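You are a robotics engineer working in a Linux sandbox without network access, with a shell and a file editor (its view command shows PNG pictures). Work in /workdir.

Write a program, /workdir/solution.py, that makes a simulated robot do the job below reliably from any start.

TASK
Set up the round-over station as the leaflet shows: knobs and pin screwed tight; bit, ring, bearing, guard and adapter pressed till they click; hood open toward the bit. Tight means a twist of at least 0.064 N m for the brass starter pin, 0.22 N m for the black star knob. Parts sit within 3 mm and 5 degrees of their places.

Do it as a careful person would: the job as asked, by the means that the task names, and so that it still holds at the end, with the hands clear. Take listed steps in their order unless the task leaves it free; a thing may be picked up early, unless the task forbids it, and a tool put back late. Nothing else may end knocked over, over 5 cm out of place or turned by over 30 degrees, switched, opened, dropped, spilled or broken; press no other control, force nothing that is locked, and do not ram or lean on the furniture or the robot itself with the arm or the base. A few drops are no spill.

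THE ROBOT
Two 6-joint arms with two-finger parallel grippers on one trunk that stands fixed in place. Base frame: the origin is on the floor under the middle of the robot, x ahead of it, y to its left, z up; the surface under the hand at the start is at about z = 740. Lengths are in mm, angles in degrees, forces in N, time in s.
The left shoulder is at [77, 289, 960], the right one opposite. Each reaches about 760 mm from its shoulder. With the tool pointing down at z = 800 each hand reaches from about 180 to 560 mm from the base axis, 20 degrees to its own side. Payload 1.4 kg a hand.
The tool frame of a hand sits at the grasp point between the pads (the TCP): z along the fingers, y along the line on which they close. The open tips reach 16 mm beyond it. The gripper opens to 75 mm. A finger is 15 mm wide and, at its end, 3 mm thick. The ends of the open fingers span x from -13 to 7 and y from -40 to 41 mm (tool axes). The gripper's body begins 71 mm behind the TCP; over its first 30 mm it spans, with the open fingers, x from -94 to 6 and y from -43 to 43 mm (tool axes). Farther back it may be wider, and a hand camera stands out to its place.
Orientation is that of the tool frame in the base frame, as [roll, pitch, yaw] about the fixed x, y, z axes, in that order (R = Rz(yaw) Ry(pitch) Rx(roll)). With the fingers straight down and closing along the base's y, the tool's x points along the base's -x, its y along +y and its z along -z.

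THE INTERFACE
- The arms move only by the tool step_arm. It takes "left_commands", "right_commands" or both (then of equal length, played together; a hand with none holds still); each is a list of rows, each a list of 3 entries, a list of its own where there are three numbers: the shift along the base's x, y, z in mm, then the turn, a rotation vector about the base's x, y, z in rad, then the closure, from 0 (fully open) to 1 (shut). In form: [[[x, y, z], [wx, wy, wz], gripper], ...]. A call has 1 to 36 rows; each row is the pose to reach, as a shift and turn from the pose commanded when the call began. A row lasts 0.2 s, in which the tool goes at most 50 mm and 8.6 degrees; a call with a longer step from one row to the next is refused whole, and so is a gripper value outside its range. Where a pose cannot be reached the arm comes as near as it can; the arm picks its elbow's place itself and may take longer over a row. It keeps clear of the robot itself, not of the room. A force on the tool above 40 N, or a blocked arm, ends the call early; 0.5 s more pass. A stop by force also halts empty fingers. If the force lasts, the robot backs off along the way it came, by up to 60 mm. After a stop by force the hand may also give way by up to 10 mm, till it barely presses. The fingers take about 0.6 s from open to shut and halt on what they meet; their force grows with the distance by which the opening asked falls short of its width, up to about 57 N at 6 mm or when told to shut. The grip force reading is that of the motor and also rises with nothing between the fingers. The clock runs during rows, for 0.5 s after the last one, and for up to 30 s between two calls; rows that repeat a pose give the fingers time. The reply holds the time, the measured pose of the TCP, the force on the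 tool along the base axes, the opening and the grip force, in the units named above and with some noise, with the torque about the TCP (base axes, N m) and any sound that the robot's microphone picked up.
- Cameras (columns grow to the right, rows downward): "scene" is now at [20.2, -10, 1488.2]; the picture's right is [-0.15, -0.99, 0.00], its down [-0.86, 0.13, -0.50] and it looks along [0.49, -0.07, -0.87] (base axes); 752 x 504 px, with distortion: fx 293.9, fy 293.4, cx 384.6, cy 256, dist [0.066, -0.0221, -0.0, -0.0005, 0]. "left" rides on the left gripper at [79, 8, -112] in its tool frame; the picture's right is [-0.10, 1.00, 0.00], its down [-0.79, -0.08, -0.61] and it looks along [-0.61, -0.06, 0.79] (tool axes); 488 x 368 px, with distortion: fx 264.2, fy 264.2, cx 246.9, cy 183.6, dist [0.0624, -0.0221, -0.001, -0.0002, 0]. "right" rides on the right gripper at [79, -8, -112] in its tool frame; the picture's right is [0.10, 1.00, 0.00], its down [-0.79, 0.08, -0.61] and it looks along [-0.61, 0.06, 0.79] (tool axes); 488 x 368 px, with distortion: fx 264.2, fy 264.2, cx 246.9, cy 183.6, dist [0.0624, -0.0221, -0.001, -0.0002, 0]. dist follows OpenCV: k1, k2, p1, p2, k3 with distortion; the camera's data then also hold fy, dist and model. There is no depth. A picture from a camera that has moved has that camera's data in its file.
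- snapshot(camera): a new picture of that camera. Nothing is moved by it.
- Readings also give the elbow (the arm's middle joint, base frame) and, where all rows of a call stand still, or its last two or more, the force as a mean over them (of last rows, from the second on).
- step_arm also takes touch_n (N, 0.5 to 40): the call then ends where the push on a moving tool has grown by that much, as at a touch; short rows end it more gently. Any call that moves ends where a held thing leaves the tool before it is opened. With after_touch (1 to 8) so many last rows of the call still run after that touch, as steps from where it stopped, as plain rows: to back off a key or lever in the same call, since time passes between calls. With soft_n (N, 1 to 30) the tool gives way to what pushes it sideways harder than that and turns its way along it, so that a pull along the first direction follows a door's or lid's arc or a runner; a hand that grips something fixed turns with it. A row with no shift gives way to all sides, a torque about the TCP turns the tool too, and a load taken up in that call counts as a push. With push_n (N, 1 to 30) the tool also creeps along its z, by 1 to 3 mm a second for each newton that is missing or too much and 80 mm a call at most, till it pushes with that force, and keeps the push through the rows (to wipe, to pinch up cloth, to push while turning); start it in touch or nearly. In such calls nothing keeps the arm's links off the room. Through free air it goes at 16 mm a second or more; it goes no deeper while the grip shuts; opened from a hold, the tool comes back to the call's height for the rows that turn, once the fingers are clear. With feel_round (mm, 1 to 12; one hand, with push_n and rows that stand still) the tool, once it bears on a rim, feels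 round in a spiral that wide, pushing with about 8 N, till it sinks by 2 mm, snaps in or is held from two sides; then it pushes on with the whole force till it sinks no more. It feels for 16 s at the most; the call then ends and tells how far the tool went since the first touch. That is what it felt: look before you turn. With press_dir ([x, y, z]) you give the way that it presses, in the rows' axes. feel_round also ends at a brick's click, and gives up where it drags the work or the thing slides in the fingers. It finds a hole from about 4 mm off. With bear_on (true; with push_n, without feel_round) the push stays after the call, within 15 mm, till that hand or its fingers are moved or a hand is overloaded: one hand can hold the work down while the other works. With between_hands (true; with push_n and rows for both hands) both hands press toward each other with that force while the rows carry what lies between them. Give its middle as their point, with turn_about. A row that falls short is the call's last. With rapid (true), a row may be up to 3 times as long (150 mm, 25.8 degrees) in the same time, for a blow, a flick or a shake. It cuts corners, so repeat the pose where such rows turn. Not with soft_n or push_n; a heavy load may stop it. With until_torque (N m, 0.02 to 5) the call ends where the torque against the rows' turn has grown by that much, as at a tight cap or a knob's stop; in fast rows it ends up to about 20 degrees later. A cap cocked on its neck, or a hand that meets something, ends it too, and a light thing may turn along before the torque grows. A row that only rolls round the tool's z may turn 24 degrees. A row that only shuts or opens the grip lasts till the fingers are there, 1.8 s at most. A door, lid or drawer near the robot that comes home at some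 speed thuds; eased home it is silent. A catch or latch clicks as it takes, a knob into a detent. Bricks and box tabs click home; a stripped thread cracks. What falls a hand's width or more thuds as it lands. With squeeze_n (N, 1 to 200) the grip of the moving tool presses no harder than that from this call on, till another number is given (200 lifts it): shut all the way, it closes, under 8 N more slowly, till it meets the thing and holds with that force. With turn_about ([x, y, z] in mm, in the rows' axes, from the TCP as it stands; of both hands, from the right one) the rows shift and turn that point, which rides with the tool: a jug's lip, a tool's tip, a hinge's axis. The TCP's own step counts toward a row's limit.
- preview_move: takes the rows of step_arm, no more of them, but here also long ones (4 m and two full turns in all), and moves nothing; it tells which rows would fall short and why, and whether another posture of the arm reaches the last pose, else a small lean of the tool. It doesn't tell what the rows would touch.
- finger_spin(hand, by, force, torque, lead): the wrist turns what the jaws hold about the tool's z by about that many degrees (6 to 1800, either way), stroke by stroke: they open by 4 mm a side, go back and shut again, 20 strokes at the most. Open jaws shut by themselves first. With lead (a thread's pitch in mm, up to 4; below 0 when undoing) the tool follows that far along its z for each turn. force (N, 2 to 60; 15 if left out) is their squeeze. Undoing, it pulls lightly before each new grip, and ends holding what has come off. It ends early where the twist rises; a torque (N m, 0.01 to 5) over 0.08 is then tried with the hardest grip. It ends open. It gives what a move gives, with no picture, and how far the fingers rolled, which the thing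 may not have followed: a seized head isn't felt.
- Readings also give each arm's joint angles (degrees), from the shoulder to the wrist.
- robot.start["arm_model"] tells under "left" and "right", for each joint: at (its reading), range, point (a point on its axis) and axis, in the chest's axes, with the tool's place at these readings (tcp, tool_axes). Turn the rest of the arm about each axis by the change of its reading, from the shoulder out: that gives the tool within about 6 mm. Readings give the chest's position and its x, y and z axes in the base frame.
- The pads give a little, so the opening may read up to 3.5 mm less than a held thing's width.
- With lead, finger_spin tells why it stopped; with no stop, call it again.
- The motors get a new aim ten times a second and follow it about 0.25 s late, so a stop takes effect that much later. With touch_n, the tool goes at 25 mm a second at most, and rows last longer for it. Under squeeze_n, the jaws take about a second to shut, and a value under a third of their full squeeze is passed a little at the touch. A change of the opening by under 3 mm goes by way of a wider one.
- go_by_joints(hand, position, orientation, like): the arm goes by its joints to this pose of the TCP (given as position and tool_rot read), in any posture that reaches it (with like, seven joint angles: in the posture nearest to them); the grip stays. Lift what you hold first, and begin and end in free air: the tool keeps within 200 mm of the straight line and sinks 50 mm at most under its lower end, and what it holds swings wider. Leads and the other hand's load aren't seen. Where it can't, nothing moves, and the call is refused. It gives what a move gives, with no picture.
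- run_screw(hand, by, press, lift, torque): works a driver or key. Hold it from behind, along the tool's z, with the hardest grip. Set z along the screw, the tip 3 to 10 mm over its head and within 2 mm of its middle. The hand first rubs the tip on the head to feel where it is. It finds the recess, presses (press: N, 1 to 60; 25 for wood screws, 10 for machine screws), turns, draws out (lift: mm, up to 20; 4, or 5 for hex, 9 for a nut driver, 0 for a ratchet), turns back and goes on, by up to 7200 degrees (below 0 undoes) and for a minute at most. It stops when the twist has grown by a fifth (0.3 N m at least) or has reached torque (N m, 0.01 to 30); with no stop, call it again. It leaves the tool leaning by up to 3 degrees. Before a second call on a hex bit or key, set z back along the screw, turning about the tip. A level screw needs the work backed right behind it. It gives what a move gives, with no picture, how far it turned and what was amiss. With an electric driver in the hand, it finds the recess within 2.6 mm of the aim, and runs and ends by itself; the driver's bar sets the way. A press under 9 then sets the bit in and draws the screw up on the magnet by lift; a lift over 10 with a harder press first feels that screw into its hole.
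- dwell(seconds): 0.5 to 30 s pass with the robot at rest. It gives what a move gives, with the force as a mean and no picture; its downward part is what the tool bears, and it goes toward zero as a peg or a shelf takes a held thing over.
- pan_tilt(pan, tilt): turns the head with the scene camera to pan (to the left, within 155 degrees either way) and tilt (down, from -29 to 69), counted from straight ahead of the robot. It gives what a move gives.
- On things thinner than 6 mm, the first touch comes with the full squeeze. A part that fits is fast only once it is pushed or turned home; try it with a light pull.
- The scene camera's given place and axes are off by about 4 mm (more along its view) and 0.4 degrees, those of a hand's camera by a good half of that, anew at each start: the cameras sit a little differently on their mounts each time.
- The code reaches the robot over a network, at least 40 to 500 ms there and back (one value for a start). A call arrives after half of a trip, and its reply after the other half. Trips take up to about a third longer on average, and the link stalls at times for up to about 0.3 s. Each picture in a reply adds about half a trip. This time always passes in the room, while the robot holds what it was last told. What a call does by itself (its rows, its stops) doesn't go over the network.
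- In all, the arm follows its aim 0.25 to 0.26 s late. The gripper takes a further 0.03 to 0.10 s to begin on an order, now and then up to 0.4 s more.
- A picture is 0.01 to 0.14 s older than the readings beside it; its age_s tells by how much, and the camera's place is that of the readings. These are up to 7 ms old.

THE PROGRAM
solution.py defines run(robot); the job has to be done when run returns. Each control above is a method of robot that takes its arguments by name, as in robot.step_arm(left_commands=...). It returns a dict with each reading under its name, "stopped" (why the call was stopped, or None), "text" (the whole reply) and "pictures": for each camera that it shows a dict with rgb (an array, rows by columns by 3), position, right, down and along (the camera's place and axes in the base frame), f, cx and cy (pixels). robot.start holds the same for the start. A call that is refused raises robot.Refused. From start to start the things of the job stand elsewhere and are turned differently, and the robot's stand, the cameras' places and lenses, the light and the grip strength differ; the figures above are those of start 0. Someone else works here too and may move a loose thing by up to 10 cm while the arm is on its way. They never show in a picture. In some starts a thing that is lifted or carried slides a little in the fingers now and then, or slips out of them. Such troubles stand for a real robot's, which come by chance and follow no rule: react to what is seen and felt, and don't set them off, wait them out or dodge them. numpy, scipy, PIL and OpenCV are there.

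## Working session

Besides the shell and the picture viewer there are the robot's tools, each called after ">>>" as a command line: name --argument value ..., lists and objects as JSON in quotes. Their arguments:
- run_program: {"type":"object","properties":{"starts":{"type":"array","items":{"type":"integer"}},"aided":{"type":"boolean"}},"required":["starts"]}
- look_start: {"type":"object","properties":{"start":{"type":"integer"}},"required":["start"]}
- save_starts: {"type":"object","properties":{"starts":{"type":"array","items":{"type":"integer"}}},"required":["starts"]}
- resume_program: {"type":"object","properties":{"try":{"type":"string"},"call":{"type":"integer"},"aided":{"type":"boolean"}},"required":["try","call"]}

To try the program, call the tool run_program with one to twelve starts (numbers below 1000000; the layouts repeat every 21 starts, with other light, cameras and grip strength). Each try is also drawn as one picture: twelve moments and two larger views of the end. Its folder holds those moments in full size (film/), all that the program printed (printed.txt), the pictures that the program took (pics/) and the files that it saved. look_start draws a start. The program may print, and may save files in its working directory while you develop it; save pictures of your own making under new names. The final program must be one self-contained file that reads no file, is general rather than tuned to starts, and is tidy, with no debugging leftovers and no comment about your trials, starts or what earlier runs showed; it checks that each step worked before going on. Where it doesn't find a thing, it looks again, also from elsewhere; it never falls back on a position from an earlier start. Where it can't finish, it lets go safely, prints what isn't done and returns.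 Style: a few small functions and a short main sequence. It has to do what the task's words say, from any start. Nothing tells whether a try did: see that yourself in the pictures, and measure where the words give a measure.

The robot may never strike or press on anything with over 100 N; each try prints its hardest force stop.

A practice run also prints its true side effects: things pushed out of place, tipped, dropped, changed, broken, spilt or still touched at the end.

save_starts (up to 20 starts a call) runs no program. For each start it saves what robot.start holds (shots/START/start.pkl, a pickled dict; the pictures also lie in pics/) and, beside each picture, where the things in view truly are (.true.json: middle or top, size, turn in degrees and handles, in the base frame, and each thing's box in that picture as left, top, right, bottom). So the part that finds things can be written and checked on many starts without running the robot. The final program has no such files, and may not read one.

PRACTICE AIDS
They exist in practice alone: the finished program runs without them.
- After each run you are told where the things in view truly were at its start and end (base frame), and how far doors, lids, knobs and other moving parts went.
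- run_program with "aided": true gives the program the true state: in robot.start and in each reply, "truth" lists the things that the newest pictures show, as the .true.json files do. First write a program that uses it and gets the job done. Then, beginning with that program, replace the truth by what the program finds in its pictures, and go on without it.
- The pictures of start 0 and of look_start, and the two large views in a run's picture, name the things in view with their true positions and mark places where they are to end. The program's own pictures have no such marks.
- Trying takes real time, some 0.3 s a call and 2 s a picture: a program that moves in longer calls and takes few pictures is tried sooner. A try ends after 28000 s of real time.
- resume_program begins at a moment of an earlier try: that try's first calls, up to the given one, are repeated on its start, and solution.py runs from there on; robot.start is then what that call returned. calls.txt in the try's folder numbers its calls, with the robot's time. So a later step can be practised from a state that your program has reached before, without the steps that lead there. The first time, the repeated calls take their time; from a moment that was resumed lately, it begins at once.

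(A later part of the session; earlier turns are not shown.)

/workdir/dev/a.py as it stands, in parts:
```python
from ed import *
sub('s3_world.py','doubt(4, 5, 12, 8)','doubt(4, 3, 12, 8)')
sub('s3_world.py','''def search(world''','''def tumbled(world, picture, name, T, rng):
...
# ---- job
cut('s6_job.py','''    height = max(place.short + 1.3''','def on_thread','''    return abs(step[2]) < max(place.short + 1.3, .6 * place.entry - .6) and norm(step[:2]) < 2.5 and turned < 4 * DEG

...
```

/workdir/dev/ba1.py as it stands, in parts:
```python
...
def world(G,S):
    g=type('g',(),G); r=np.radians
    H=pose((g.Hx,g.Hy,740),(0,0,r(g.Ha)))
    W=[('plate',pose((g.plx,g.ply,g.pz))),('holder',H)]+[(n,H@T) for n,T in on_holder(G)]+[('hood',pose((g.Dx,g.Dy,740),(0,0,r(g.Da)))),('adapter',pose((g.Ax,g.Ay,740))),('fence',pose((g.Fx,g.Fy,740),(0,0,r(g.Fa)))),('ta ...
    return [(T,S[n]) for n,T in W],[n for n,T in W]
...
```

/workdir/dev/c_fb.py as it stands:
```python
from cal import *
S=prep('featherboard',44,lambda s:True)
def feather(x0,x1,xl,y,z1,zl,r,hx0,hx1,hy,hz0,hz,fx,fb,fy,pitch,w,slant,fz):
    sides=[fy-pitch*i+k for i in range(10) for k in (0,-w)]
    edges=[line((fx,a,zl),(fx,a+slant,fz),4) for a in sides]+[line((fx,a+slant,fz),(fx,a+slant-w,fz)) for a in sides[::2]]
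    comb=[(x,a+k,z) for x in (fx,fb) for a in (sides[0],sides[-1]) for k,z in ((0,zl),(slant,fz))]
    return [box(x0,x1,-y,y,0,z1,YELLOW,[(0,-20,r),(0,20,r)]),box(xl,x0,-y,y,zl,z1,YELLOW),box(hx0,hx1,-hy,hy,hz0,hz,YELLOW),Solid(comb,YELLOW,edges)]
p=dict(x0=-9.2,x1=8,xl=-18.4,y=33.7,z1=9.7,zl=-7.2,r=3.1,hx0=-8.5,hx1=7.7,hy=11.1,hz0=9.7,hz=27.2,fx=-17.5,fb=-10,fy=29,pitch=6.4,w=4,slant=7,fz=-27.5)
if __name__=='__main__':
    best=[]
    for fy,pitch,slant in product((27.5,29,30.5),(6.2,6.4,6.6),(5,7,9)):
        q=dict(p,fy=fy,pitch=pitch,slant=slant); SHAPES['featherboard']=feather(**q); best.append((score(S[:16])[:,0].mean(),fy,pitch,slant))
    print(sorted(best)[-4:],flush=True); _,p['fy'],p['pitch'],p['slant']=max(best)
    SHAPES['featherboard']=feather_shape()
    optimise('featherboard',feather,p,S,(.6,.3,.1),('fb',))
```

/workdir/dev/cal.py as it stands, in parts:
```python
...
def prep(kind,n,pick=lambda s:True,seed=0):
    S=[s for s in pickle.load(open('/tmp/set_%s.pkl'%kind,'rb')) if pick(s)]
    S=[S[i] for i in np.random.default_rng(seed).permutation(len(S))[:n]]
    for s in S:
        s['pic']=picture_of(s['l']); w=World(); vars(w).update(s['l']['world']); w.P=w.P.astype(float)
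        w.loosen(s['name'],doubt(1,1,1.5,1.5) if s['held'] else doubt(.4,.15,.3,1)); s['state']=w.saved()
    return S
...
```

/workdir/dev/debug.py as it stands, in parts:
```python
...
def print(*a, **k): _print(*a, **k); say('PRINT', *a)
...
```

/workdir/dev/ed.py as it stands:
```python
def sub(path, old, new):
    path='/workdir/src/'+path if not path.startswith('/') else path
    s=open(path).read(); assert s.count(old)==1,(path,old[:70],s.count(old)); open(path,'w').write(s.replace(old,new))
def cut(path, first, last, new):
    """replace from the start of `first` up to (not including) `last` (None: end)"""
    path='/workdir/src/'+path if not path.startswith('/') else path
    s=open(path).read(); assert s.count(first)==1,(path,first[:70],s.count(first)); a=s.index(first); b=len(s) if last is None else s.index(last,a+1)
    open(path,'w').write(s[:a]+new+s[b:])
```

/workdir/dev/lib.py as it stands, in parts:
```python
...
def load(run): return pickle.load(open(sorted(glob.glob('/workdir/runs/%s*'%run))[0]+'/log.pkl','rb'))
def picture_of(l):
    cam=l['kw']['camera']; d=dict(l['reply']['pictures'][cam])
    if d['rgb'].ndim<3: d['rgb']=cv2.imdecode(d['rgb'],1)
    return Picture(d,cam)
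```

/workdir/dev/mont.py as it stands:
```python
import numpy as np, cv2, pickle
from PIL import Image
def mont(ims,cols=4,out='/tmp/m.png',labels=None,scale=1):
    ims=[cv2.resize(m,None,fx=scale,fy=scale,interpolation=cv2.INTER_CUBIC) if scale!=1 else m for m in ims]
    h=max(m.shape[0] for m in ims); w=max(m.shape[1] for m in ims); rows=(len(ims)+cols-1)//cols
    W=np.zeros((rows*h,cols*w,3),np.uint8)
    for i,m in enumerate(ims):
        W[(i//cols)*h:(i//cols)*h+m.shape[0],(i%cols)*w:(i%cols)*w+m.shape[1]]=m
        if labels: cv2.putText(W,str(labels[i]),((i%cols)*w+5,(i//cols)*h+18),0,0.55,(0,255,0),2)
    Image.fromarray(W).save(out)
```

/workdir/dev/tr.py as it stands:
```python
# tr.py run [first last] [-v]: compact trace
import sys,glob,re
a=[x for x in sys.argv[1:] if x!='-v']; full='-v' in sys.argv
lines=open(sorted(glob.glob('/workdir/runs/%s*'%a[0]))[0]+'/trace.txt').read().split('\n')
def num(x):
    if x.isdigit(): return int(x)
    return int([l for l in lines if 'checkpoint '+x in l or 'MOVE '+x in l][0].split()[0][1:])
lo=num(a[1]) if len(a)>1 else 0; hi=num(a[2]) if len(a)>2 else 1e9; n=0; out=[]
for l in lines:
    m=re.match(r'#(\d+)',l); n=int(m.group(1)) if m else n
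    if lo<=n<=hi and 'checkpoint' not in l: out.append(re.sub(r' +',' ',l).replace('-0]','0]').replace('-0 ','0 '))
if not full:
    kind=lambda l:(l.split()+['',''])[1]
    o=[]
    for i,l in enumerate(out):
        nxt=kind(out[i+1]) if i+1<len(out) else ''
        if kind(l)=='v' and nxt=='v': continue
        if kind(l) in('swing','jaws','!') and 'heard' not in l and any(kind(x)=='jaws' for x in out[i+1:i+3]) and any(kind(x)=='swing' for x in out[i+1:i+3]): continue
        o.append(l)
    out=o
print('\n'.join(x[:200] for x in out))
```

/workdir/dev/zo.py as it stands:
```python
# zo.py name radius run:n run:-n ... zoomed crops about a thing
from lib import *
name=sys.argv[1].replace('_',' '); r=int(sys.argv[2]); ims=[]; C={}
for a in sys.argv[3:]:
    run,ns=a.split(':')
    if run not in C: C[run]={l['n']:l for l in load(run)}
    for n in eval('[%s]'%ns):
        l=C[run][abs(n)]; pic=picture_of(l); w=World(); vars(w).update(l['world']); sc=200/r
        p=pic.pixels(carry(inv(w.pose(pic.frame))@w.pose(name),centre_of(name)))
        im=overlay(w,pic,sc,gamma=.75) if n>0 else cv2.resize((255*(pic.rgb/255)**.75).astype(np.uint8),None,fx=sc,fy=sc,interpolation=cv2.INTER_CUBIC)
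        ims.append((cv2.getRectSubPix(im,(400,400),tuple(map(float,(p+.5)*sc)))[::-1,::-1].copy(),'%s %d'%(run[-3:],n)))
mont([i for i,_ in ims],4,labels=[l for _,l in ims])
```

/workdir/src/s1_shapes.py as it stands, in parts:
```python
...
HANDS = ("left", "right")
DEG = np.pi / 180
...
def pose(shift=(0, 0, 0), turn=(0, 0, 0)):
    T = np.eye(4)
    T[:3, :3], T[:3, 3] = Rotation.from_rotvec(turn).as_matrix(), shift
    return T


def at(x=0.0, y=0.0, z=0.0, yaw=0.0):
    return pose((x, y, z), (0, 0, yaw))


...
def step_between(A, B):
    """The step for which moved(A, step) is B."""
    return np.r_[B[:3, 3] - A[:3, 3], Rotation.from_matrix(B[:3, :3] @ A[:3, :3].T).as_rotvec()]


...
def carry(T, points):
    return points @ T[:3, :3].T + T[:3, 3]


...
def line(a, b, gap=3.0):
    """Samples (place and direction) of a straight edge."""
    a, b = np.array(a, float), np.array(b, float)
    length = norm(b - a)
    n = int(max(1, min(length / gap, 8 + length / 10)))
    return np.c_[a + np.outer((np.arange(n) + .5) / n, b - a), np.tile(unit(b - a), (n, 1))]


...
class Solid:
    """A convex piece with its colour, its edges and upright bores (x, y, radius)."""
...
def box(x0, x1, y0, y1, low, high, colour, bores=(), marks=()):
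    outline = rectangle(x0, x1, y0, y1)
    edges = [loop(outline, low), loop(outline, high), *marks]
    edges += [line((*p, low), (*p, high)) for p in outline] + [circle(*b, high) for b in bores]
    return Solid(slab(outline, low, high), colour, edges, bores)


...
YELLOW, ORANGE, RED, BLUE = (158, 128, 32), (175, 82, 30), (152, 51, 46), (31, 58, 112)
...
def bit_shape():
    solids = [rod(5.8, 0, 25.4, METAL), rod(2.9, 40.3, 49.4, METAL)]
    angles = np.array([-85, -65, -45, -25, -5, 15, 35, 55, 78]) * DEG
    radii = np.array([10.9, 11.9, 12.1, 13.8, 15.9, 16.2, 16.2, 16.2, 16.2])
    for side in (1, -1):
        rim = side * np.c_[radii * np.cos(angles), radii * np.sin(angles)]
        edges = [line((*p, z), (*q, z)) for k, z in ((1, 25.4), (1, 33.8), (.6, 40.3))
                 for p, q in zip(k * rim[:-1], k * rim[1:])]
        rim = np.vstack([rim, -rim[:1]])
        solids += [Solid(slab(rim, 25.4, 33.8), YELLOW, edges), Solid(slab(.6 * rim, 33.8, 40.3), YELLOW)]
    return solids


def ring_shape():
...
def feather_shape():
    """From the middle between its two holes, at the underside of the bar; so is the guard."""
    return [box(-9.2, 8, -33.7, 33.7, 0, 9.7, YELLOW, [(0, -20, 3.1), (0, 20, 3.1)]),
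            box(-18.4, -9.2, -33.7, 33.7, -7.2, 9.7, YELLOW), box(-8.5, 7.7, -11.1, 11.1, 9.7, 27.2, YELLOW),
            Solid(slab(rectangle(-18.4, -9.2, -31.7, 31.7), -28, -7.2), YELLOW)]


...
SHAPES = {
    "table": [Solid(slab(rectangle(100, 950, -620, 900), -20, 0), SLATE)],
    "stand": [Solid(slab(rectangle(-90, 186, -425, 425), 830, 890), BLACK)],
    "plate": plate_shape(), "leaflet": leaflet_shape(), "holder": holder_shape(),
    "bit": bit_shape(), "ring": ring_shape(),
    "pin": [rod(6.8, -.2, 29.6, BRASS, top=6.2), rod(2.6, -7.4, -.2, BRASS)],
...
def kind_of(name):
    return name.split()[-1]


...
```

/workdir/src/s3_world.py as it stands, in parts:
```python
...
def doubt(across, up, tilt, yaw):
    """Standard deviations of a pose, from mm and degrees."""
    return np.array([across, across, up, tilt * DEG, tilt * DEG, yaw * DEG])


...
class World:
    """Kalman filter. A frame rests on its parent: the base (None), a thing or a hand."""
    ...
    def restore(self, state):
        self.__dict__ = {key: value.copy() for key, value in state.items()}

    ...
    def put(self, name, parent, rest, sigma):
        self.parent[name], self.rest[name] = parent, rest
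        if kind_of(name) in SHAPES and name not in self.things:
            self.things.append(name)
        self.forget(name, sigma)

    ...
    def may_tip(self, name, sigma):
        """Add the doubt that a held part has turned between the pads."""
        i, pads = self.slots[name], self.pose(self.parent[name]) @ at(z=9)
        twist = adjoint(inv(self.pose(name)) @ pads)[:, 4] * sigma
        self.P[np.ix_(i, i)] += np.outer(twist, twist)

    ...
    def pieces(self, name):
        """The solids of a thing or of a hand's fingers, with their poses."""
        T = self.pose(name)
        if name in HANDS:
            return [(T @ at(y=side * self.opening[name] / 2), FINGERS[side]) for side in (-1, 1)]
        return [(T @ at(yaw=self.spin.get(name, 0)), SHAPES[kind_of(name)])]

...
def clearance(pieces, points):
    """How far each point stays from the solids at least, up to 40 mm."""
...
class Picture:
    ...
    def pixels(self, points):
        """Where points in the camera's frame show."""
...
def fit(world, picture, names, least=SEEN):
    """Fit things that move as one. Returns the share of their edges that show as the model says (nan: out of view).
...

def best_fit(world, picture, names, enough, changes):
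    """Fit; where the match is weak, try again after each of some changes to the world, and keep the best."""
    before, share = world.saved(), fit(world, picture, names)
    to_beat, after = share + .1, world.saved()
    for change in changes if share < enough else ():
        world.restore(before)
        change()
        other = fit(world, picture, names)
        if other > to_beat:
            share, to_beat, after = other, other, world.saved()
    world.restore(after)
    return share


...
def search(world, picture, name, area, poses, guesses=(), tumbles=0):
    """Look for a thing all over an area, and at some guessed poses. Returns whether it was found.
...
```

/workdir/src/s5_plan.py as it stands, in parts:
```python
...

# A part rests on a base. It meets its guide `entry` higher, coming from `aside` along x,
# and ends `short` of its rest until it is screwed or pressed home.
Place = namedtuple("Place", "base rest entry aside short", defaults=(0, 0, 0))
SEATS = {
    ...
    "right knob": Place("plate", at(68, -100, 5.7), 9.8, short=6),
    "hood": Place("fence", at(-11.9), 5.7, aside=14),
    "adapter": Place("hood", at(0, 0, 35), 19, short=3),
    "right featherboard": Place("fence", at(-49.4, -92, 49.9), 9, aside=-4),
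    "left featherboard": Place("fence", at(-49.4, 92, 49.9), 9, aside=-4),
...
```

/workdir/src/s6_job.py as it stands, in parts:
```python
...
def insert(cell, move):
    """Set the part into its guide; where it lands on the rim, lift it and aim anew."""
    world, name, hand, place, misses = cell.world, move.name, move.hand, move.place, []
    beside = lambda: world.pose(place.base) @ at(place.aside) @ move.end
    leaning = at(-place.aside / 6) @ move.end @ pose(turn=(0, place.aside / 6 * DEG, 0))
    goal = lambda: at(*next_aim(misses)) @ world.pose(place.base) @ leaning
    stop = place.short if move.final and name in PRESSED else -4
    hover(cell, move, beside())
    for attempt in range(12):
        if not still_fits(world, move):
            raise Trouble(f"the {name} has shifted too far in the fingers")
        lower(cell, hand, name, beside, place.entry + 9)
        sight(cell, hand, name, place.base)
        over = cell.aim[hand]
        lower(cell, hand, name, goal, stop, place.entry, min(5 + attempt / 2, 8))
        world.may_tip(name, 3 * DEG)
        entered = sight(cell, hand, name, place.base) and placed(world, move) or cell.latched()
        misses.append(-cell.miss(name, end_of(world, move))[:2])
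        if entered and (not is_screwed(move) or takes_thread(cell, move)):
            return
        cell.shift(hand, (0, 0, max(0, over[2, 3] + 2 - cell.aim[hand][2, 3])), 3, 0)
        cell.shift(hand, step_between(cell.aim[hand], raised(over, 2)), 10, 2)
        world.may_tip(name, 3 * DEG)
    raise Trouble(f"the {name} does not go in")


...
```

```bash
cd /workdir/dev; cat > t2.py <<'E'
from c_fb import *
p.update({'x0': -9.2, 'x1': 8, 'xl': -18.4, 'y': 33.4, 'z1': 9.7, 'zl': -7.2, 'r': 3.1, 'hx0': -9.1, 'hx1': 8.3, 'hy': 11.4, 'hz0': 8.5, 'hz': 26.9, 'fx': -18.4, 'fb': -10, 'fy': 27.5, 'pitch': 6.2, 'w': 4, 'slant': 9.6, 'fz': -27.5})
S=prep('featherboard',12,lambda s:True,1); ims=[]
for i in (0,1,3,6,10,11):
    s=S[i]; w=World(); w.restore(s['state']); pic=s['pic']; name=s['name']; fit(w,pic,[name],0)
    # rectify the front plane
    ys=np.arange(45,-45,-.125); zs=np.arange(14,-34,-.125); P=np.array([(-18.4,y,z) for z in zs for y in ys])
    px=pic.pixels(carry(inv(w.pose(pic.frame))@w.pose(name),P)).reshape(len(zs),len(ys),2).astype(np.float32)
    im=cv2.remap(pic.rgb,px,None,cv2.INTER_CUBIC).clip(0,255).astype(np.uint8)
    for y in range(-40,41,10): cv2.line(im,(int((45-y)*8),0),(int((45-y)*8),400),(255,0,0),1)
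    for z in range(-30,11,10): cv2.line(im,(0,int((14-z)*8)),(800,int((14-z)*8)),(255,0,0),1)
    ims.append(im)
mont(ims,2,labels=list(range(6)))
E
time python3 t2.py
```

```text
real	0m9.437s
user	0m7.502s
sys	0m1.737s
```

View /tmp/m.png

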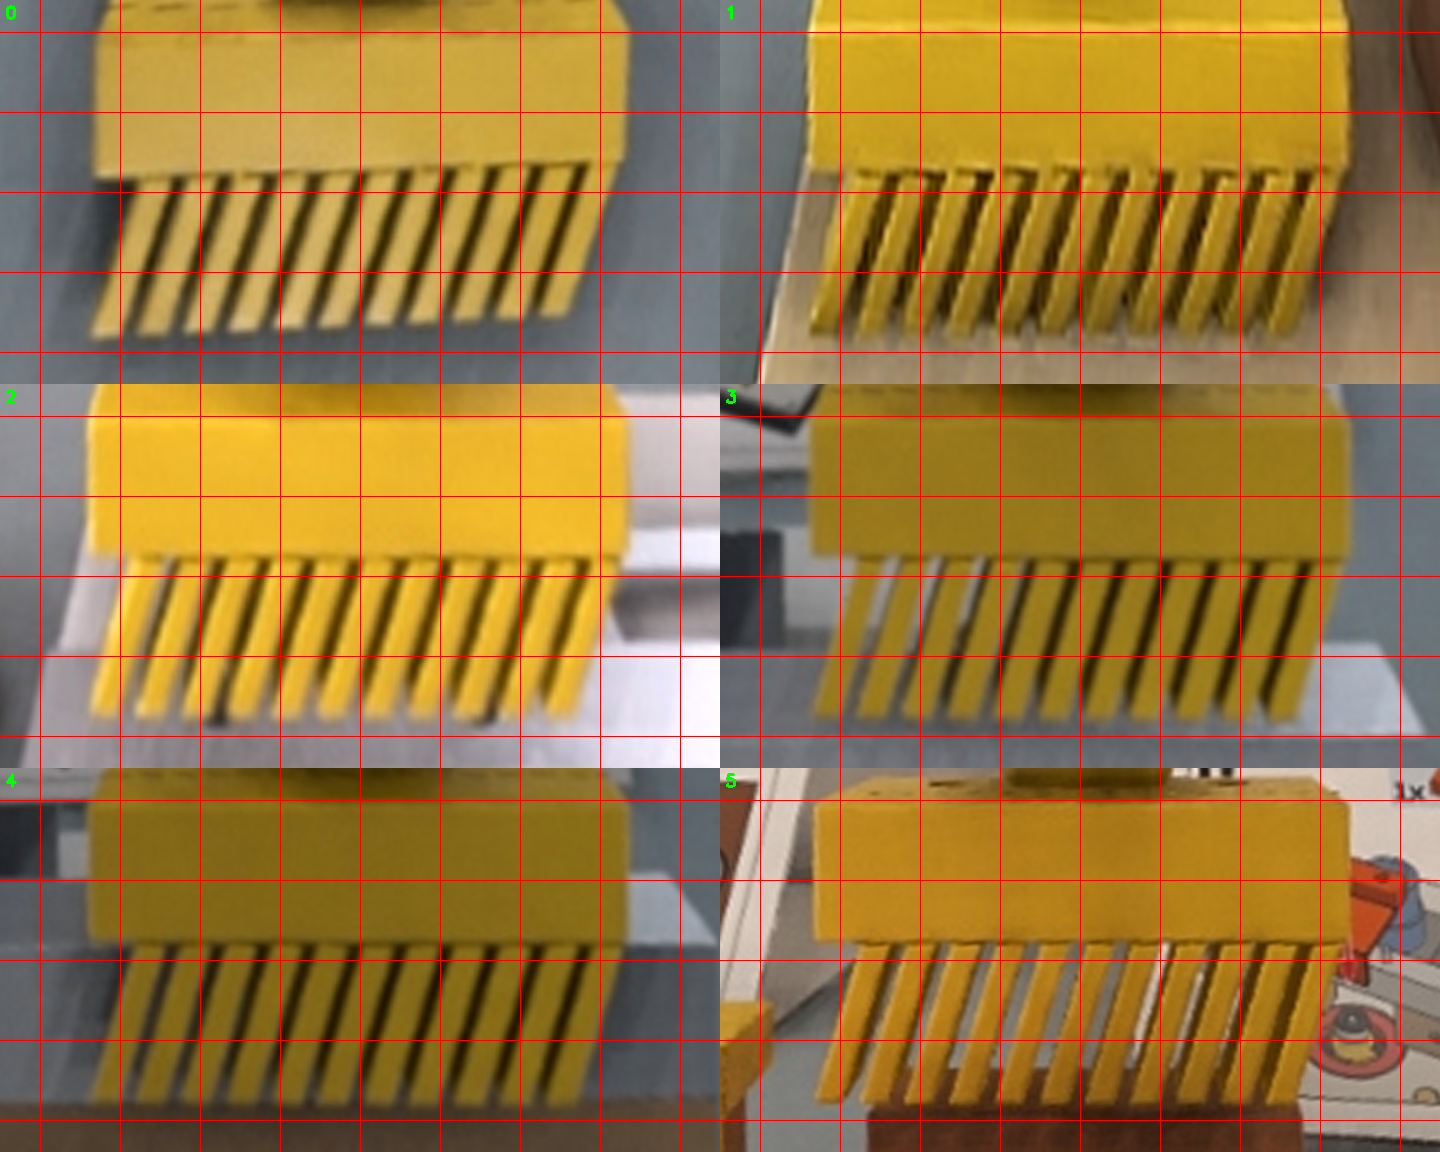

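```bash
cd /workdir/dev; cat > t3.py <<'E'
from cal import *
import re
# first look after lift for each featherboard move from the holder: the true in-hand pitch is about the planned one
S=[]
for run in sorted(glob.glob('/workdir/runs/02[35]_*')):
    T=open(run+'/trace.txt').read().split('\n'); want={}
    for i,l in enumerate(T):
        m=re.search(r'MOVE (\w+ featherboard) (left|right) \(.*> fence True \(.* y(\S+) t(\S+)\)',l)
        if m:
            looks=[x for x in T[i:i+40] if ' look ' in x][1:5]
            ns=[int(x.split()[0][1:]) for x in looks]
            if len(ns)==4: want[ns[0]]=(m.group(1),m.group(2),ns,float(m.group(3)))
    if not want: continue
    N={l['n']:l for l in pickle.load(open(run+'/log.pkl','rb'))}
    for n0,(name,hand,ns,yaw) in want.items():
        if N[n0]['world']['parent'][name]!='holder' or N[ns[3]]['world']['parent'][name]!=hand: continue
        w=World(); vars(w).update(N[ns[1]]['before']); hold=inv(w.pose(hand))@w.pose(name)
        for n in ns[1:]: S.append(dict(run=run[-3:],n=n,name=name,hand=hand,hold=hold,yaw=yaw,l=N[n]))
pickle.dump(S,open('/tmp/fbheld.pkl','wb')); print(len(S))
E
python3 t3.py; cat > t4.py <<'E'
from cal import *
S=pickle.load(open('/tmp/fbheld.pkl','rb')); S=[s for s in S if abs(s['yaw'])<10][::2]
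for s in S: s['pic']=picture_of(s['l'])
def feather(x0=-9.2,x1=8,xl=-18.4,y=33.5,z1=9.7,zl=-7.2,r=3.1,hx0=-8.5,hx1=7.7,hy=11.1,hz0=9.7,hz=27.2,fx=-18.4,fb=-10,fy=27.6,pitch=5.65,w=3.1,slant=5.6,fz=-27.7,mode=2,handle=1):
    sides=[fy-pitch*i+k for i in range(11) for k in (0,-w)]
    edges=[line((fx,a,zl),(fx,a+slant,fz),7) for a in (sides if mode==2 else sides[::21])]+[line((fx,a+slant,fz),(fx,a+slant-w,fz)) for a in sides[::2]]
    comb=[(x,a+k,z) for x in (fx,fb) for a in (sides[0],sides[-1]) for k,z in ((0,zl),(slant,fz))]
    h=box(hx0,hx1,-hy,hy,hz0,hz,YELLOW)
    if not handle: h.edges=h.edges[:0]
    return [box(x0,x1,-y,y,0,z1,YELLOW,[(0,-20,r),(0,20,r)]),box(xl,x0,-y,y,zl,z1,YELLOW),h,Solid(comb,YELLOW,edges if mode else [])]
def bias(shape):
    SHAPES['featherboard']=shape; out=[]
    for s in S:
        w=World(); w.restore(s['l']['world']); w.P=w.P.astype(float); w.put(s['name'],s['hand'],s['hold'],doubt(1.2,1,2,4)); w.may_tip(s['name'],4*DEG)
        sh=fit(w,s['pic'],[s['name']],0); d=step_between(at(),inv(s['hold'])@inv(w.pose(s['hand']))@w.pose(s['name'])); out.append([*d[:3],*d[3:]/DEG,sh*10])
    out=np.array(out); return '%s sd %s'%(out.mean(0),out.std(0))
if __name__=='__main__':
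    print(len(S),'old',bias(feather_shape()))
    for kw in (dict(mode=1),dict(),dict(handle=0),dict(hx0=-9.1,hx1=8.3,hy=11.4,hz0=8.5,hz=26.9),dict(zl=-7.6),dict(x1=8.6),dict(fx=-17.5)): print(kw,bias(feather(**kw)),flush=True)
E
time python3 t4.py
```

```text
78
26 old [ 0.6 -0.2  0.3  0.1  0.2 -0.1  7.7] sd [0.8 0.5 1.  0.6 1.2 0.7 1. ]
{'mode': 1} [ 0.3 -0.3  0.3  0.   0.5 -0.1  7.8] sd [0.9 0.5 1.1 0.3 0.8 0.6 0.9]
{} [ 0.3 -0.2  0.4  0.2  0.5  0.1  7.9] sd [0.8 0.5 1.1 0.3 0.8 0.5 0.8]
{'handle': 0} [ 0.3 -0.2  0.4  0.2  0.5  0.2  8.4] sd [0.8 0.5 1.1 0.3 0.8 0.4 0.9]
{'hx0': -9.1, 'hx1': 8.3, 'hy': 11.4, 'hz0': 8.5, 'hz': 26.9} [ 0.3 -0.2  0.4  0.1  0.4  0.1  8. ] sd [0.8 0.5 1.1 0.3 0.7 0.4 0.8]
{'zl': -7.6} [ 0.4 -0.2  0.3  0.1  0.8  0.   8. ] sd [0.8 0.5 1.1 0.3 0.8 0.5 0.9]
{'x1': 8.6} [ 0.3 -0.2  0.3  0.2  0.7  0.2  7.9] sd [0.8 0.5 1.1 0.3 0.8 0.4 0.9]
{'fx': -17.5} [-0.3 -0.3  0.5  0.2  1.6  0.3  7.9] sd [0.8 0.5 1.1 0.3 0.9 0.4 0.9]
real	0m30.834s
user	0m29.132s
sys	0m1.476s
```

```bash
cd /workdir/dev; cat > mv.py <<'E'
from lib import *
for run in sorted(glob.glob('/workdir/runs/%s'%sys.argv[1])):
    try: L=pickle.load(open(run+'/log.pkl','rb'))
    except Exception: continue
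    last={}; heldever=set()
    for l in L:
        r=l['reply']
        for t in r.get('truth') or []:
            n=t['name']
            if 'centre' not in t: continue
            c=np.array(t['centre'],float); olds=last.setdefault(n,[])
            twin='knob' in n or 'feather' in n or 'slat' in n
            if olds and min(norm(c-o[0]) for o in olds)>8:
                o=min(olds,key=lambda o:norm(c-o[0]))
                hd=min(norm(np.array(r[h+'_position'])-c) for h in HANDS) if 'left_position' in r else -1
                if n not in heldever and not(twin and len(olds)<2): print(run[14:],'#%d'%l['n'],n,o[0],'(#%d)'%o[1],'->',c,'yaw',t['yaw'],'tilt',t['tilt'],'hand dist %.0f'%hd) if c[2]<o[0][2]+20 else 0
                if not(twin and len(olds)<2): heldever.add(n)
                olds.append((c,l['n']))
            elif not olds: olds.append((c,l['n']))
            else:
                i=int(np.argmin([norm(c-o[0]) for o in olds])); olds[i]=(olds[i][0],l['n'])
E
python3 mv.py '0[12]*' | grep -v slat | cut -c1-170
```

```text
018_start4 #219 aluminium fence [ 522. -370.  769.] (#218) -> [ 516. -368.  781.] yaw 0.0 tilt 1 hand dist 47
019_start2 #220 aluminium fence [ 508. -427.  769.] (#219) -> [ 511. -427.  778.] yaw -2.0 tilt 0 hand dist 53
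020_start7 #15 black star knob [438. 210. 786.] (#14) -> [438. 219. 787.] yaw -87.0 tilt 21 hand dist 153
022_start5 #273 grey dust hood [ 343. -217.  767.] (#272) -> [ 345. -203.  767.] yaw -119.0 tilt 0 hand dist 184
023_start108 #295 grey dust hood [ 363. -249.  767.] (#294) -> [ 366. -237.  767.] yaw -67.0 tilt 0 hand dist 265
023_start113 #108 brass starter pin [307. 204. 769.] (#107) -> [304. 198. 788.] yaw -88.0 tilt 3 hand dist 47
023_start113 #240 blue hose adapter [ 486. -213.  762.] (#239) -> [ 443. -285.  762.] yaw -87.0 tilt 0 hand dist 139
023_start115 #148 black star knob [459. 201. 786.] (#147) -> [461. 193. 787.] yaw -92.0 tilt 17 hand dist 37
023_start116 #447 grey dust hood [ 304. -208.  767.] (#446) -> [ 324. -289.  767.] yaw -68.0 tilt 0 hand dist 119
025_start138 #40 orange bit guard [539. 262. 777.] (#39) -> [528. 289. 777.] yaw -87.0 tilt 0 hand dist 81
```

```bash
cd /workdir/dev; python3 tr.py 025_start128 4 150 | cut -c1-190; python3 tr.py 025_start128 785 805 | cut -c1-190
```

```text
#4 search plate True (485.7 -76.4 779.8 y0.6 t0.0) 294/0.95/0.53/493,-76,y0,t0
#4 search leaflet True (723.4 -28.3 740.0 y-1.9 t0.0) 79/0.98/0.47/723,-28,y-1,t0 78/0.98/0.47/720,-40,y0,t0 72/0.94/0.47/743,-54,y0,t0
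#4 search other leaflet True (769.5 483.9 740.0 y1.1 t0.0) 91/0.97/0.56/769,483,y1,t0 86/0.95/0.55/770,493,y0,t0 84/0.94/0.55/780,485,y1,t0
#4 search holder True (482.3 206.3 740.0 y-18.6 t0.0) 375/0.91/0.51/482,206,y-18,t0 277/0.82/0.48/481,217,y-18,t0 17/0.53/0.30/469,215,y12,t0
#4 search fence True (500.8 -411.7 740.0 y89.1 t0.0) <508 -427 769 y88 t0> 198/0.88/0.37/500,-411,y89,t0 192/0.87/0.38/489,-410,y88,t0 -9/0.48/0.36/424,-413,y90,t0
#4 search adapter True (537.3 -310.3 740.0 y-0.0 t0.0) <546 -312 762 y13 t0> 63/0.92/0.47/537,-310,y0,t0
#4 search hood True (347.6 -216.8 740.0 y21.9 t0.0) <359 -217 767 y20 t0> 145/0.88/0.81/347,-216,y21,t0 135/0.89/0.78/351,-218,y-69,t0 113/0.86/0.79/349,-217,y-160,t0
#4 MOVE bit left (401.6 284.1 788.8 y-18.6 t25.0) > plate True (475.8 -77.2 790.7 y-47.4 t25.0)
#6 look plate 0.86 holder 0.78 bit 0.78 (413.0 279.1 744.0 y-18.3 t0.0) <421 280 769 y-18 t0>
#8 v [-1.5 0.3 22.9|-0.3 0.3 0.2] [0 0 0]
#9 look plate 0.91 holder 0.81 bit 0.67 (414.3 278.4 744.0 y-18.3 t0.1) <421 280 769 y-18 t0>
#11 v [-0.6 -0.7 0.6|-0.4 0.4 0.0] [-1 0 1]
#12 jaws 30.8 [0 0 0]
#14 look plate 0.86 bit 0.83 (414.8 278.8 781.0 y-18.9 t1.1) <421 280 806 y-19 t1>
#14 insert
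#15 ! stopped stopped in row 10 (left hand): the held thing left the tool; the comma
#15 PRINT Trouble: the bit slipped out of the fingers.
#15 withdraw
#16 jaws 47.7 [1 0 0]
#17 locate
#19 look plate 0.88 holder 0.78
#19 search bit True (384.1 401.3 748.8 y57.4 t69.9) <402 381 755 y78 t67> 25/0.85/0.61/384,401,y57,t69 17/0.75/0.63/381,393,y162,t56 15/0.77/0.61/373,393,y55,t98
#21 look plate 0.88 holder 0.78
#21 search bit True (383.0 397.5 744.9 y-119.7 t61.0) <402 381 755 y78 t67> 40/0.89/0.55/382,397,y-119,t61 38/0.89/0.54/383,396,y-36,t57 34/0.88/0.56/376,397,y-106,t72
#21 MOVE bit left (399.6 370.6 774.6 y-58.2 t6.0) > plate True (474.8 -76.8 788.0 y-23.8 t55.0)
#23 look plate nan bit 0.70 (383.0 397.5 745.1 y-121.8 t61.7) <402 381 755 y78 t67>
#24 v [-0.3 -1.2 22.5|0.1 -1.3 0.4] [0 0 1]
#25 look plate nan bit 0.67 (383.0 397.4 745.1 y-121.6 t61.7) <402 381 755 y78 t67>
#28 v [0.0 -0.4 -0.1|0.1 0.0 -0.1] [0 0 1]
#29 jaws 30.7 [-1 0 1]
#31 look plate nan bit 0.74 (381.3 397.2 780.9 y-118.7 t61.1) <403 381 789 y78 t67>
#31 insert
#34 look plate 0.77 bit 0.72 (483.0 -79.5 798.0 y-66.3 t1.0) <489 -80 822 y90 t7>
#35 v [-1.8 0.2 30.9|0.5 0.2 -0.3] [0 0 0]
#36 look plate 0.78 bit 0.87 (472.1 -74.4 776.1 y-64.8 t12.3) <489 -81 801 y90 t7>
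#46 v [6.6 -2.2 17.8|-0.9 -2.1 0.7] [-5 3 7]
#47 look plate 0.84 bit 0.85 (491.1 -83.8 751.3 y-64.9 t5.4) <502 -86 794 y90 t8>
#51 v [-1.7 1.3 30.2|0.3 0.6 0.0] [1 -1 -2]
#52 look plate 0.66 bit 0.64 (479.9 -76.5 786.4 y-65.9 t8.3) <498 -84 815 y89 t1>
#61 v [3.7 -0.2 15.1|-0.1 -1.4 0.8] [-8 5 8]
#62 look plate 0.61 bit 0.81 (488.1 -81.2 763.5 y-64.9 t3.8) <502 -85 794 y91 t9>
#64 PRINT Trouble: the bit has shifted too far in the fingers.
#64 withdraw
#64 put_down
#81 v [0.7 -0.6 11.4|-0.3 -0.1 -0.1] [0 -2 11]
#82 ! stopped stopped in row 3 (left hand): the force on the tool changed by as much
#83 jaws 47.5 [0 0 1]
#84 locate
#86 look plate 0.97 holder 0.79
#86 search bit True (265.9 222.0 745.3 y-179.3 t68.1) <284 204 755 y86 t68> 32/0.85/0.52/266,220,y169,t65 32/0.84/0.50/268,222,y-151,t62 32/0.82/0.55/265,222,y56,t70
#88 look plate nan holder 0.79
#88 search bit True (266.4 221.9 743.3 y-148.2 t69.1) <284 204 755 y86 t68> 38/0.89/0.51/266,222,y-142,t70 33/0.82/0.54/265,221,y-127,t69 33/0.83/0.53/265,221,y-154,t69
#88 MOVE bit left (288.3 190.0 766.4 y-55.6 t34.1) > plate True (479.4 -76.0 790.3 y-35.9 t35.1)
#91 look plate nan bit 0.70 (266.3 222.0 743.7 y-148.2 t68.4) <284 204 755 y86 t68>
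#93 v [-0.4 1.0 22.6|0.0 0.7 -0.1] [0 0 1]
#94 look plate nan bit 0.72 (266.9 222.2 743.9 y-148.2 t68.3) <284 204 755 y86 t68>
#96 v [-0.2 -0.0 0.1|-0.3 0.5 -0.3] [0 0 0]
#97 jaws 30.8 [0 0 1]
#99 look plate nan bit 0.76 (269.8 220.2 779.6 y-150.3 t66.9) <286 201 788 y85 t67>
#99 insert
#101 look plate 0.85 bit 0.84 (483.2 -72.5 803.7 y-133.9 t1.7) <486 -72 829 y80 t2>
#103 v [-0.5 0.1 32.7|0.1 -0.0 -0.1] [0 0 0]
#104 look plate 0.81 bit 0.85 (485.6 -80.3 778.9 y-134.0 t0.1) <488 -79 804 y80 t1>
#117 v [1.0 -1.5 2.5|-0.4 -0.3 0.0] [0 0 -1]
#118 look plate 0.85 bit 0.76 (487.0 -81.7 747.7 y-133.3 t0.4) <490 -80 773 y81 t1>
#118 press
#119 ! heard snap
#119 push 8 (483.8 -79.0 787.6 y-31.0 t35.0) [-2 2 7] <-0.08 0.03 -0.01>
#119 let_go
#120 jaws 38.6 [-3 4 9]
#120 leave
#122 look plate 0.81 bit 0.80 (486.0 -80.4 747.1 y-134.0 t0.2) <490 -80 771 y81 t0>
#122 MOVE ring left (520.6 236.7 785.6 y-30.6 t29.9) > plate True (480.2 -76.1 793.0 y-36.0 t30.0)
#124 look plate 0.81 holder 0.75 ring 0.67 (526.8 233.3 765.9 y-18.5 t0.1) <530 236 769 y-18 t0> <390 189 767 y-18 t0>
#125 v [-0.7 -0.0 22.5|0.3 0.2 0.1] [0 0 1]
#126 look plate 0.77 holder 0.77 ring 0.65 (526.7 233.3 765.8 y-18.5 t0.2) <530 236 769 y-18 t0> <390 189 767 y-18 t0>
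#128 v [-0.0 -0.1 -0.6|0.0 0.0 -0.0] [0 0 1]
#129 jaws 53.7 [0 0 4]
#131 look plate 0.85 ring 0.85 (527.3 233.8 801.6 y-18.5 t0.4) <530 235 804 y-19 t0> <390 189 767 y-18 t0>
#131 insert
#133 look plate 0.87 ring 0.88 (484.4 -79.5 816.1 y-24.4 t0.5) <488 -79 819 y-25 t1> <390 189 767 y-18 t0>
#134 v [-0.8 -0.0 16.1|-0.1 0.1 -0.5] [0 0 0]
#135 look plate 0.77 ring 0.72 (485.7 -80.3 789.3 y-24.4 t0.1) <489 -79 793 y-25 t0> <390 189 767 y-18 t0>
#139 v [0.5 1.0 4.3|-0.0 -0.2 0.1] [-1 3 9]
#140 look plate 0.75 ring 0.79 (486.1 -79.8 778.2 y-23.9 t0.3) <490 -79 782 y-24 t0> <390 189 767 y-18 t0>
#140 let_go
#142 jaws 63.7 [-2 3 1]
#144 jaws 42.8 [2 -2 -1]
#147 v [-0.5 0.1 4.6|0.2 0.1 -0.1] [-1 1 0]
#147 press
#148 ! heard snap
#148 push 8 (479.5 -76.2 796.6 y-36.1 t30.0) [-2 2 8] <0.00 0.06 0.00>
#148 leave
#150 look plate 0.81 ring 0.80 (485.5 -80.3 774.1 y-23.9 t0.4) <490 -80 776 y-24 t0> <390 189 767 y-18 t0>
#150 MOVE bearing left (380.3 189.5 780.7 y-18.5 t30.0) > bit True (481.4 -75.2 804.0 y-50.0 t30.0)
#791 v [0.3 0.8 3.3|0.3 -0.2 0.2] [-1 0 8]
#792 look plate 0.74 left featherboard 0.80 (509.5 13.9 834.4 y0.6 t0.7) <504 12 835 y0 t2> <505 -172 830 y0 t0>
#795 v [1.1 0.3 -1.1|0.1 -0.7 0.2] [-2 0 13]
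#795 let_go
#797 jaws 33.1 [0 0 1]
#797 leave
#799 look plate 0.86 left featherboard 0.83 (508.6 13.9 830.6 y-0.8 t1.3) <504 12 830 y0 t0> <505 -172 830 y0 t0>
#799 MOVE guard left (521.4 153.6 798.4 y-17.9 t40.0) > fence True (501.6 -78.1 850.7 y0.4 t40.0)
#801 look plate 0.82 holder 0.84 guard 0.84 (528.7 151.3 777.9 y-17.9 t0.0) <506 159 777 y-18 t0>
#802 v [0.4 -0.3 21.9|0.1 0.1 0.2] [0 0 1]
#803 look plate 0.64 holder 0.90 guard 0.77 (528.8 151.3 777.9 y-17.9 t0.1) <506 159 777 y-18 t0>
#805 v [0.1 0.3 0.4|0.1 0.0 0.2] [0 0 1]
```

```bash
cd /workdir/dev; cat lay2.py; cat d1.py; cat lay.py
```

```text
from lay import *
rng=np.random.default_rng(int(sys.argv[3]) if len(sys.argv)>3 else 0)
for n in sys.argv[1].split(','):
  n=n.replace('_',' ')
  for st in stances(kind_of(n)):
    out=[]; t=time.time()
    for trial in range(int(sys.argv[2])):
        s=int(rng.choice([0,1,2,12,5,8])); w=world_of(s)
        for m,seat in SEATS.items():
            if m==n: break
            w.put(m,seat.base,seat.rest,SEATED)
        a,b=w.pose(n)[:2,3],(w.pose(SEATS[n].base)@SEATS[n].rest)[:2,3]
        for _ in range(100):
            p=a+(b-a)*rng.uniform()+rng.normal(size=2)*35; P=surface(w,n,[p]); T=at(*P[0],rng.uniform(-3.14,3.14))@st
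            if P[0,2]<785 and clearance(w.scene([n,*HANDS]),carry(T,thing_points(n))).min()>-.5: break
        w.put(n,None,T,LYING); steps=[]
        for k in range(4):
            try: m=next_move(w,n,[])
            except Trouble: steps.append('XXX(%d:%d,%d,%d y%d)'%(s,*P[0],yaw_of(T@inv(st))/DEG)); break
            A,B=w.pose(n)@m.hold,w.pose(m.place.base)@m.end@m.hold
            steps.append('%s%.0f>%.0f%s'%(m.hand[0],-np.arcsin(A[2,0])/DEG,-np.arcsin(B[2,0])/DEG,'' if m.final else m.place.base[0].upper()))
            w.put(n,m.place.base,m.end,SEATED)
            if m.final: break
        out.append(' '.join(steps))
    print(n,np.round(st[2,:3],1).tolist(),' | '.join(out),'%.0fs'%((time.time()-t)/int(sys.argv[2])),flush=True)
# practice: let go of some parts on the way, to test the recovery
DROP = []; RNG = []; DONE = ['plate']
CHOICE, COUNT = eval(%r), %d
_send0 = Cell.send
def _send(cell, hand, poses, hold=1, **k):
    held = cell.held(hand); f = sys._getframe(1)
    if held and held[0] in DROP and f.f_code.co_name == 'travel' and f.f_back.f_code.co_name == 'hover':
        name = held[0]; DROP.remove(name); n = int(RNG[0].uniform(.15, .9) * len(poses)) + 1
        if n > 33: _send0(cell, hand, poses[:n - 10], 0); poses = poses[n - 10:]; n = 10
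        steps = [step_between(cell.aim[hand], T) for T in poses[:n + 2]]
        rows = [[s[:3].tolist(), s[3:].tolist(), 1.0 if i < n else max(0, 1 - (cell.world.opening[hand] + 8) / 75)] for i, s in enumerate(steps)]
        cell.take(cell.robot.step_arm(**{hand + '_commands': rows})); cell.aim[hand] = poses[len(rows) - 1]; cell.closure[hand] = rows[-1][2]
        cell.world.attach(name, None, NUDGED); say('DROPPED', name, ps(cell.world.pose(name)))
        raise Lost('test drop of the ' + name)
    return _send0(cell, hand, poses, hold, **k)
Cell.send = _send
_mount1 = mount
def mount(cell, name):
    if not RNG:
        RNG.append(np.random.default_rng(int(abs(sum(cell.robot.start['pictures']['scene']['position'])) * 1000) + %d))
        DROP.extend(RNG[0].choice(CHOICE or list(SEATS), COUNT, replace=False))
    if SEATS[name].base not in DONE: return
    try: _mount1(cell, name); DONE.append(name)
    except Trouble as e: print('GAVE UP', e)
from lib import *
PLATE={s:(440,-30) for s in range(21)}; PLATE.update({s:(440,-130) for s in (1,7,15)}); PLATE.update({s:(490,-80) for s in (2,6,16,17)}); PLATE[12]=(490,20)
def truth(s):
    T={}
    for f in glob.glob('/workdir/shots/%d/pics/*.true.json'%s):
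        for t in json.load(open(f))['things']: T[t['name']]=t
    return T
def world_of(s):
    T=truth(s); w=World(); P=lambda n: at(*T[n]['centre'][:2],740,(T[n]['yaw']+90)*DEG)
    for h in HANDS: w.note_arm(h,tool(250,440*side_of(h),1000),joints_for(h,tool(250,440*side_of(h),1000))); w.opening[h]=75
    w.put('plate',None,at(*PLATE[s],779.8),STANDING); w.put('leaflet',None,at(PLATE[s][0]+240,PLATE[s][1],740),STANDING)
    if 'drilled bit holder' in T: H=P('drilled bit holder')
    else: H=P('red insert ring')@at(-23,-40)
    w.put('holder',None,H,STANDING)
    for n,t in ON_HOLDER.items(): w.put(n,'holder',t,SEATED)
    if 'aluminium fence' in T: w.put('fence',None,P('aluminium fence')@at(17.5),STANDING)
    if 'grey dust hood' in T: w.put('hood',None,P('grey dust hood'),STANDING)
    if 'blue hose adapter' in T: w.put('adapter',None,P('blue hose adapter'),STANDING)
    return w
def short(n): return ''.join(x[:3] for x in n.split())
if __name__=='__main__':
  for s in eval(sys.argv[1]):
    w=world_of(s); out=[]; t=time.time(); only=sys.argv[2].split(',') if len(sys.argv)>2 else None
    for n,seat in SEATS.items():
        if n not in w.things: out.append(n+' ?'); w.put(n,seat.base,seat.rest,SEATED); continue
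        for k in range(3):
            if only and kind_of(n) not in only: break
            try: m=next_move(w,n,[])
            except Trouble: out.append(short(n)+' XXX'); break
            A,B=w.pose(n)@m.hold@DOWN,w.pose(m.place.base)@m.end@m.hold@DOWN
            out.append('%s %s p%.0f %.0f>%.0f'%(short(n),m.hand[0],np.arcsin(A[2,0])/DEG,yaw_of(A)/DEG,yaw_of(B)/DEG)+('' if m.final else ' via %s %.0f,%.0f t%.0f'%(m.place.base,*m.end[:2,3],tilt_of(m.end)/DEG)))
            w.put(n,m.place.base,m.end,SEATED)
            if m.final: break
        w.put(n,seat.base,seat.rest,SEATED)
    print(s,' | '.join(out),'%.0fs'%(time.time()-t),flush=True)
```

```bash
cd /workdir/dev; cp -r ../src src_v6; cat > e1.py <<'E'
from ed import *
cut('s1_shapes.py','    return [box(-9.2, 8, -33.7','YELLOW)]\n\n\ndef guard_shape','''    sides = [y - k for y in 27.6 - 5.65 * np.arange(11) for k in (0, 3.1)]
    edges = [line((-18.4, y, -7), (-18.4, y + 5.6, -27.7), 7) for y in sides]
    edges += [line((-18.4, y + 5.6, -27.7), (-18.4, y + 2.5, -27.7)) for y in sides[::2]]
    comb = [(x, y + k, z) for x in (-18.4, -10) for y in sides for k, z in ((0, -7), (5.6, -27.7))]
    return [box(-9.2, 8, -33.5, 33.5, 0, 9.7, YELLOW, [(0, -20, 3.1), (0, 20, 3.1)]), Solid(comb, YELLOW, edges),
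            box(-18.4, -9.2, -33.5, 33.5, -7, 9.7, YELLOW), box(-9, 8.2, -11.3, 11.3, 9.2, 27, YELLOW)]


def guard_shape''')
E
cat ed.py
```

```text
def sub(path, old, new):
    path='/workdir/src/'+path if not path.startswith('/') else path
    s=open(path).read(); assert s.count(old)==1,(path,old[:70],s.count(old)); open(path,'w').write(s.replace(old,new))
def cut(path, first, last, new):
    """replace from the start of `first` up to (not including) `last` (None: end)"""
    path='/workdir/src/'+path if not path.startswith('/') else path
    s=open(path).read(); assert s.count(first)==1,(path,first[:70],s.count(first)); a=s.index(first); b=len(s) if last is None else s.index(last,a+1)
    open(path,'w').write(s[:a]+new+s[b:])
```

```bash
cd /workdir/dev; cat > e1.py <<'E'
from ed import *
cut('s1_shapes.py','    return [box(-9.2, 8, -33.7','def guard_shape','''    sides = [y - k for y in 27.6 - 5.65 * np.arange(11) for k in (0, 3.1)]
    edges = [line((-18.4, y, -7), (-18.4, y + 5.6, -27.7), 7) for y in sides]
    edges += [line((-18.4, y + 5.6, -27.7), (-18.4, y + 2.5, -27.7)) for y in sides[::2]]
    comb = [(x, y + k, z) for x in (-18.4, -10) for y in sides[::21] for k, z in ((0, -7), (5.6, -27.7))]
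    return [box(-9.2, 8, -33.5, 33.5, 0, 9.7, YELLOW, [(0, -20, 3.1), (0, 20, 3.1)]), Solid(comb, YELLOW, edges),
            box(-18.4, -9.2, -33.5, 33.5, -7, 9.7, YELLOW), box(-9, 8.2, -11.3, 11.3, 9.2, 27, YELLOW)]


''')
sub('s5_plan.py','''# A part rests on a base. It meets its guide `entry` higher, coming from `aside` along x,
# and ends `short` of its rest until it is screwed or pressed home.
Place = namedtuple("Place", "base rest entry aside short", defaults=(0, 0, 0))''','''# A part rests on a base. It meets its guide `entry` higher, coming from `aside` along x with a `lean` about y,
# and ends `short` of its rest until it is screwed or pressed home.
Place = namedtuple("Place", "base rest entry aside lean short", defaults=(0, 0, 0, 0))''')
sub('s5_plan.py','5.7, aside=14)','5.7, aside=14, lean=2.3 * DEG)')
sub('s5_plan.py','-92, 49.9), 9, aside=-4)','-92, 49.9), 9, aside=-4, lean=.8 * DEG)')
sub('s5_plan.py',' 92, 49.9), 9, aside=-4)',' 92, 49.9), 9, aside=-4, lean=.8 * DEG)')
sub('s6_job.py','pose(turn=(0, place.aside / 6 * DEG, 0))','pose(turn=(0, place.lean, 0))')
# held parts must stay between the pads
sub('s3_world.py','''def best_fit(world''','''def slips_past(world, name):
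    """Whether a part that is held would lie beyond the pads."""
    hand = world.parent[name]
    if hand not in HANDS:
        return False
    pads = np.array(list(product(range(-8, 6, 2), np.array([-.5, .5]) * world.opening[hand], range(0, 16, 2))))
    return clearance(world.pieces(name), carry(world.pose(hand), pads)).min() > 1


def best_fit(world''')
sub('s3_world.py','if other > to_beat:','if other > to_beat and not slips_past(world, names[0]):')
E
python3 e1.py; cat > t5.py <<'E'
from lib import *
import collections
D=collections.defaultdict(list)
for run in ('025_start138','025_start128','023_start119','023_start111'):
  for l in load(run):
    if 'shares' not in l: continue
    w=World(); vars(w).update(l['world'])
    for name in w.things:
        hand=w.parent[name]
        if hand in HANDS:
            pads = np.array(list(product(range(-8, 6, 2), np.array([-.5, .5]) * w.opening[hand], range(0, 16, 2))))
            g=clearance(w.pieces(name), carry(w.pose(hand), pads)).min(); D[kind_of(name)].append(g)
            if g>.5: print(run,l['n'],name,'%.1f'%g)
for k,v in D.items(): print(k,np.percentile(v,[0,50,90,100]))
E
python3 t5.py
```

```text
025_start138 102 ring 0.5
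025_start138 172 bearing 4.6
025_start138 176 bearing 4.5
025_start138 187 bearing 4.4
025_start128 31 bit 2.5
025_start128 34 bit 2.5
025_start128 36 bit 2.9
025_start128 47 bit 7.1
025_start128 52 bit 2.3
025_start128 62 bit 1.5
023_start119 63 ring 0.9
bit [-0.9 -0.3  2.5  7.1]
ring [-1.  -0.6  0.1  0.9]
bearing [-0.6 -0.5  4.   4.6]
pin [-0.7 -0.2 -0.1  0. ]
fence [-0.3 -0.2 -0.1 -0.1]
knob [-1.  -0.6 -0.3 -0.2]
hood [-0.9 -0.8 -0.8 -0.8]
adapter [-0.9 -0.6 -0.3 -0.3]
featherboard [-0.6  0.   0.2  0.3]
guard [-1.6  0.2  0.3  0.3]
```

```bash
cd /workdir/dev; cat > e2.py <<'E'
from ed import *
sub('s3_world.py','np.array([-.5, .5]) * world.opening[hand]','np.linspace(-.45, .45, 5) * world.opening[hand]')
sub('s3_world.py','''    pads = np.array(list(product(range(-8''','''    jaws = np.array(list(product(range(-8''')
sub('s3_world.py','carry(world.pose(hand), pads)).min() > 1','carry(world.pose(hand), jaws)).min() > 1')
E
python3 e2.py; sed -i 's/np.array(\[-.5, .5\])/np.linspace(-.45,.45,5)/' t5.py; python3 t5.py; python3 zo.py bit 40 025_start128:21,-21,25,-25,31,-31,34,-34,36,-36,47,-47
```

```text
025_start138 172 bearing 3.9
025_start138 176 bearing 3.7
025_start138 187 bearing 3.7
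025_start128 47 bit 1.0
023_start119 63 ring 0.7
bit [-4.2 -3.8 -2.8  1. ]
ring [-2.6 -0.9 -0.   0.7]
bearing [-3.4 -2.9  3.1  3.9]
pin [-6.4 -5.8 -4.  -4. ]
fence [-8.9 -8.8 -8.8 -8.7]
knob [-7.  -7.  -6.6 -6.5]
hood [-1.7 -1.7 -1.7 -1.6]
adapter [-1.9 -1.9 -1.9 -1.9]
featherboard [-8.4 -7.9 -7.6 -7.6]
guard [-8.5 -8.2 -7.6 -6.7]
```

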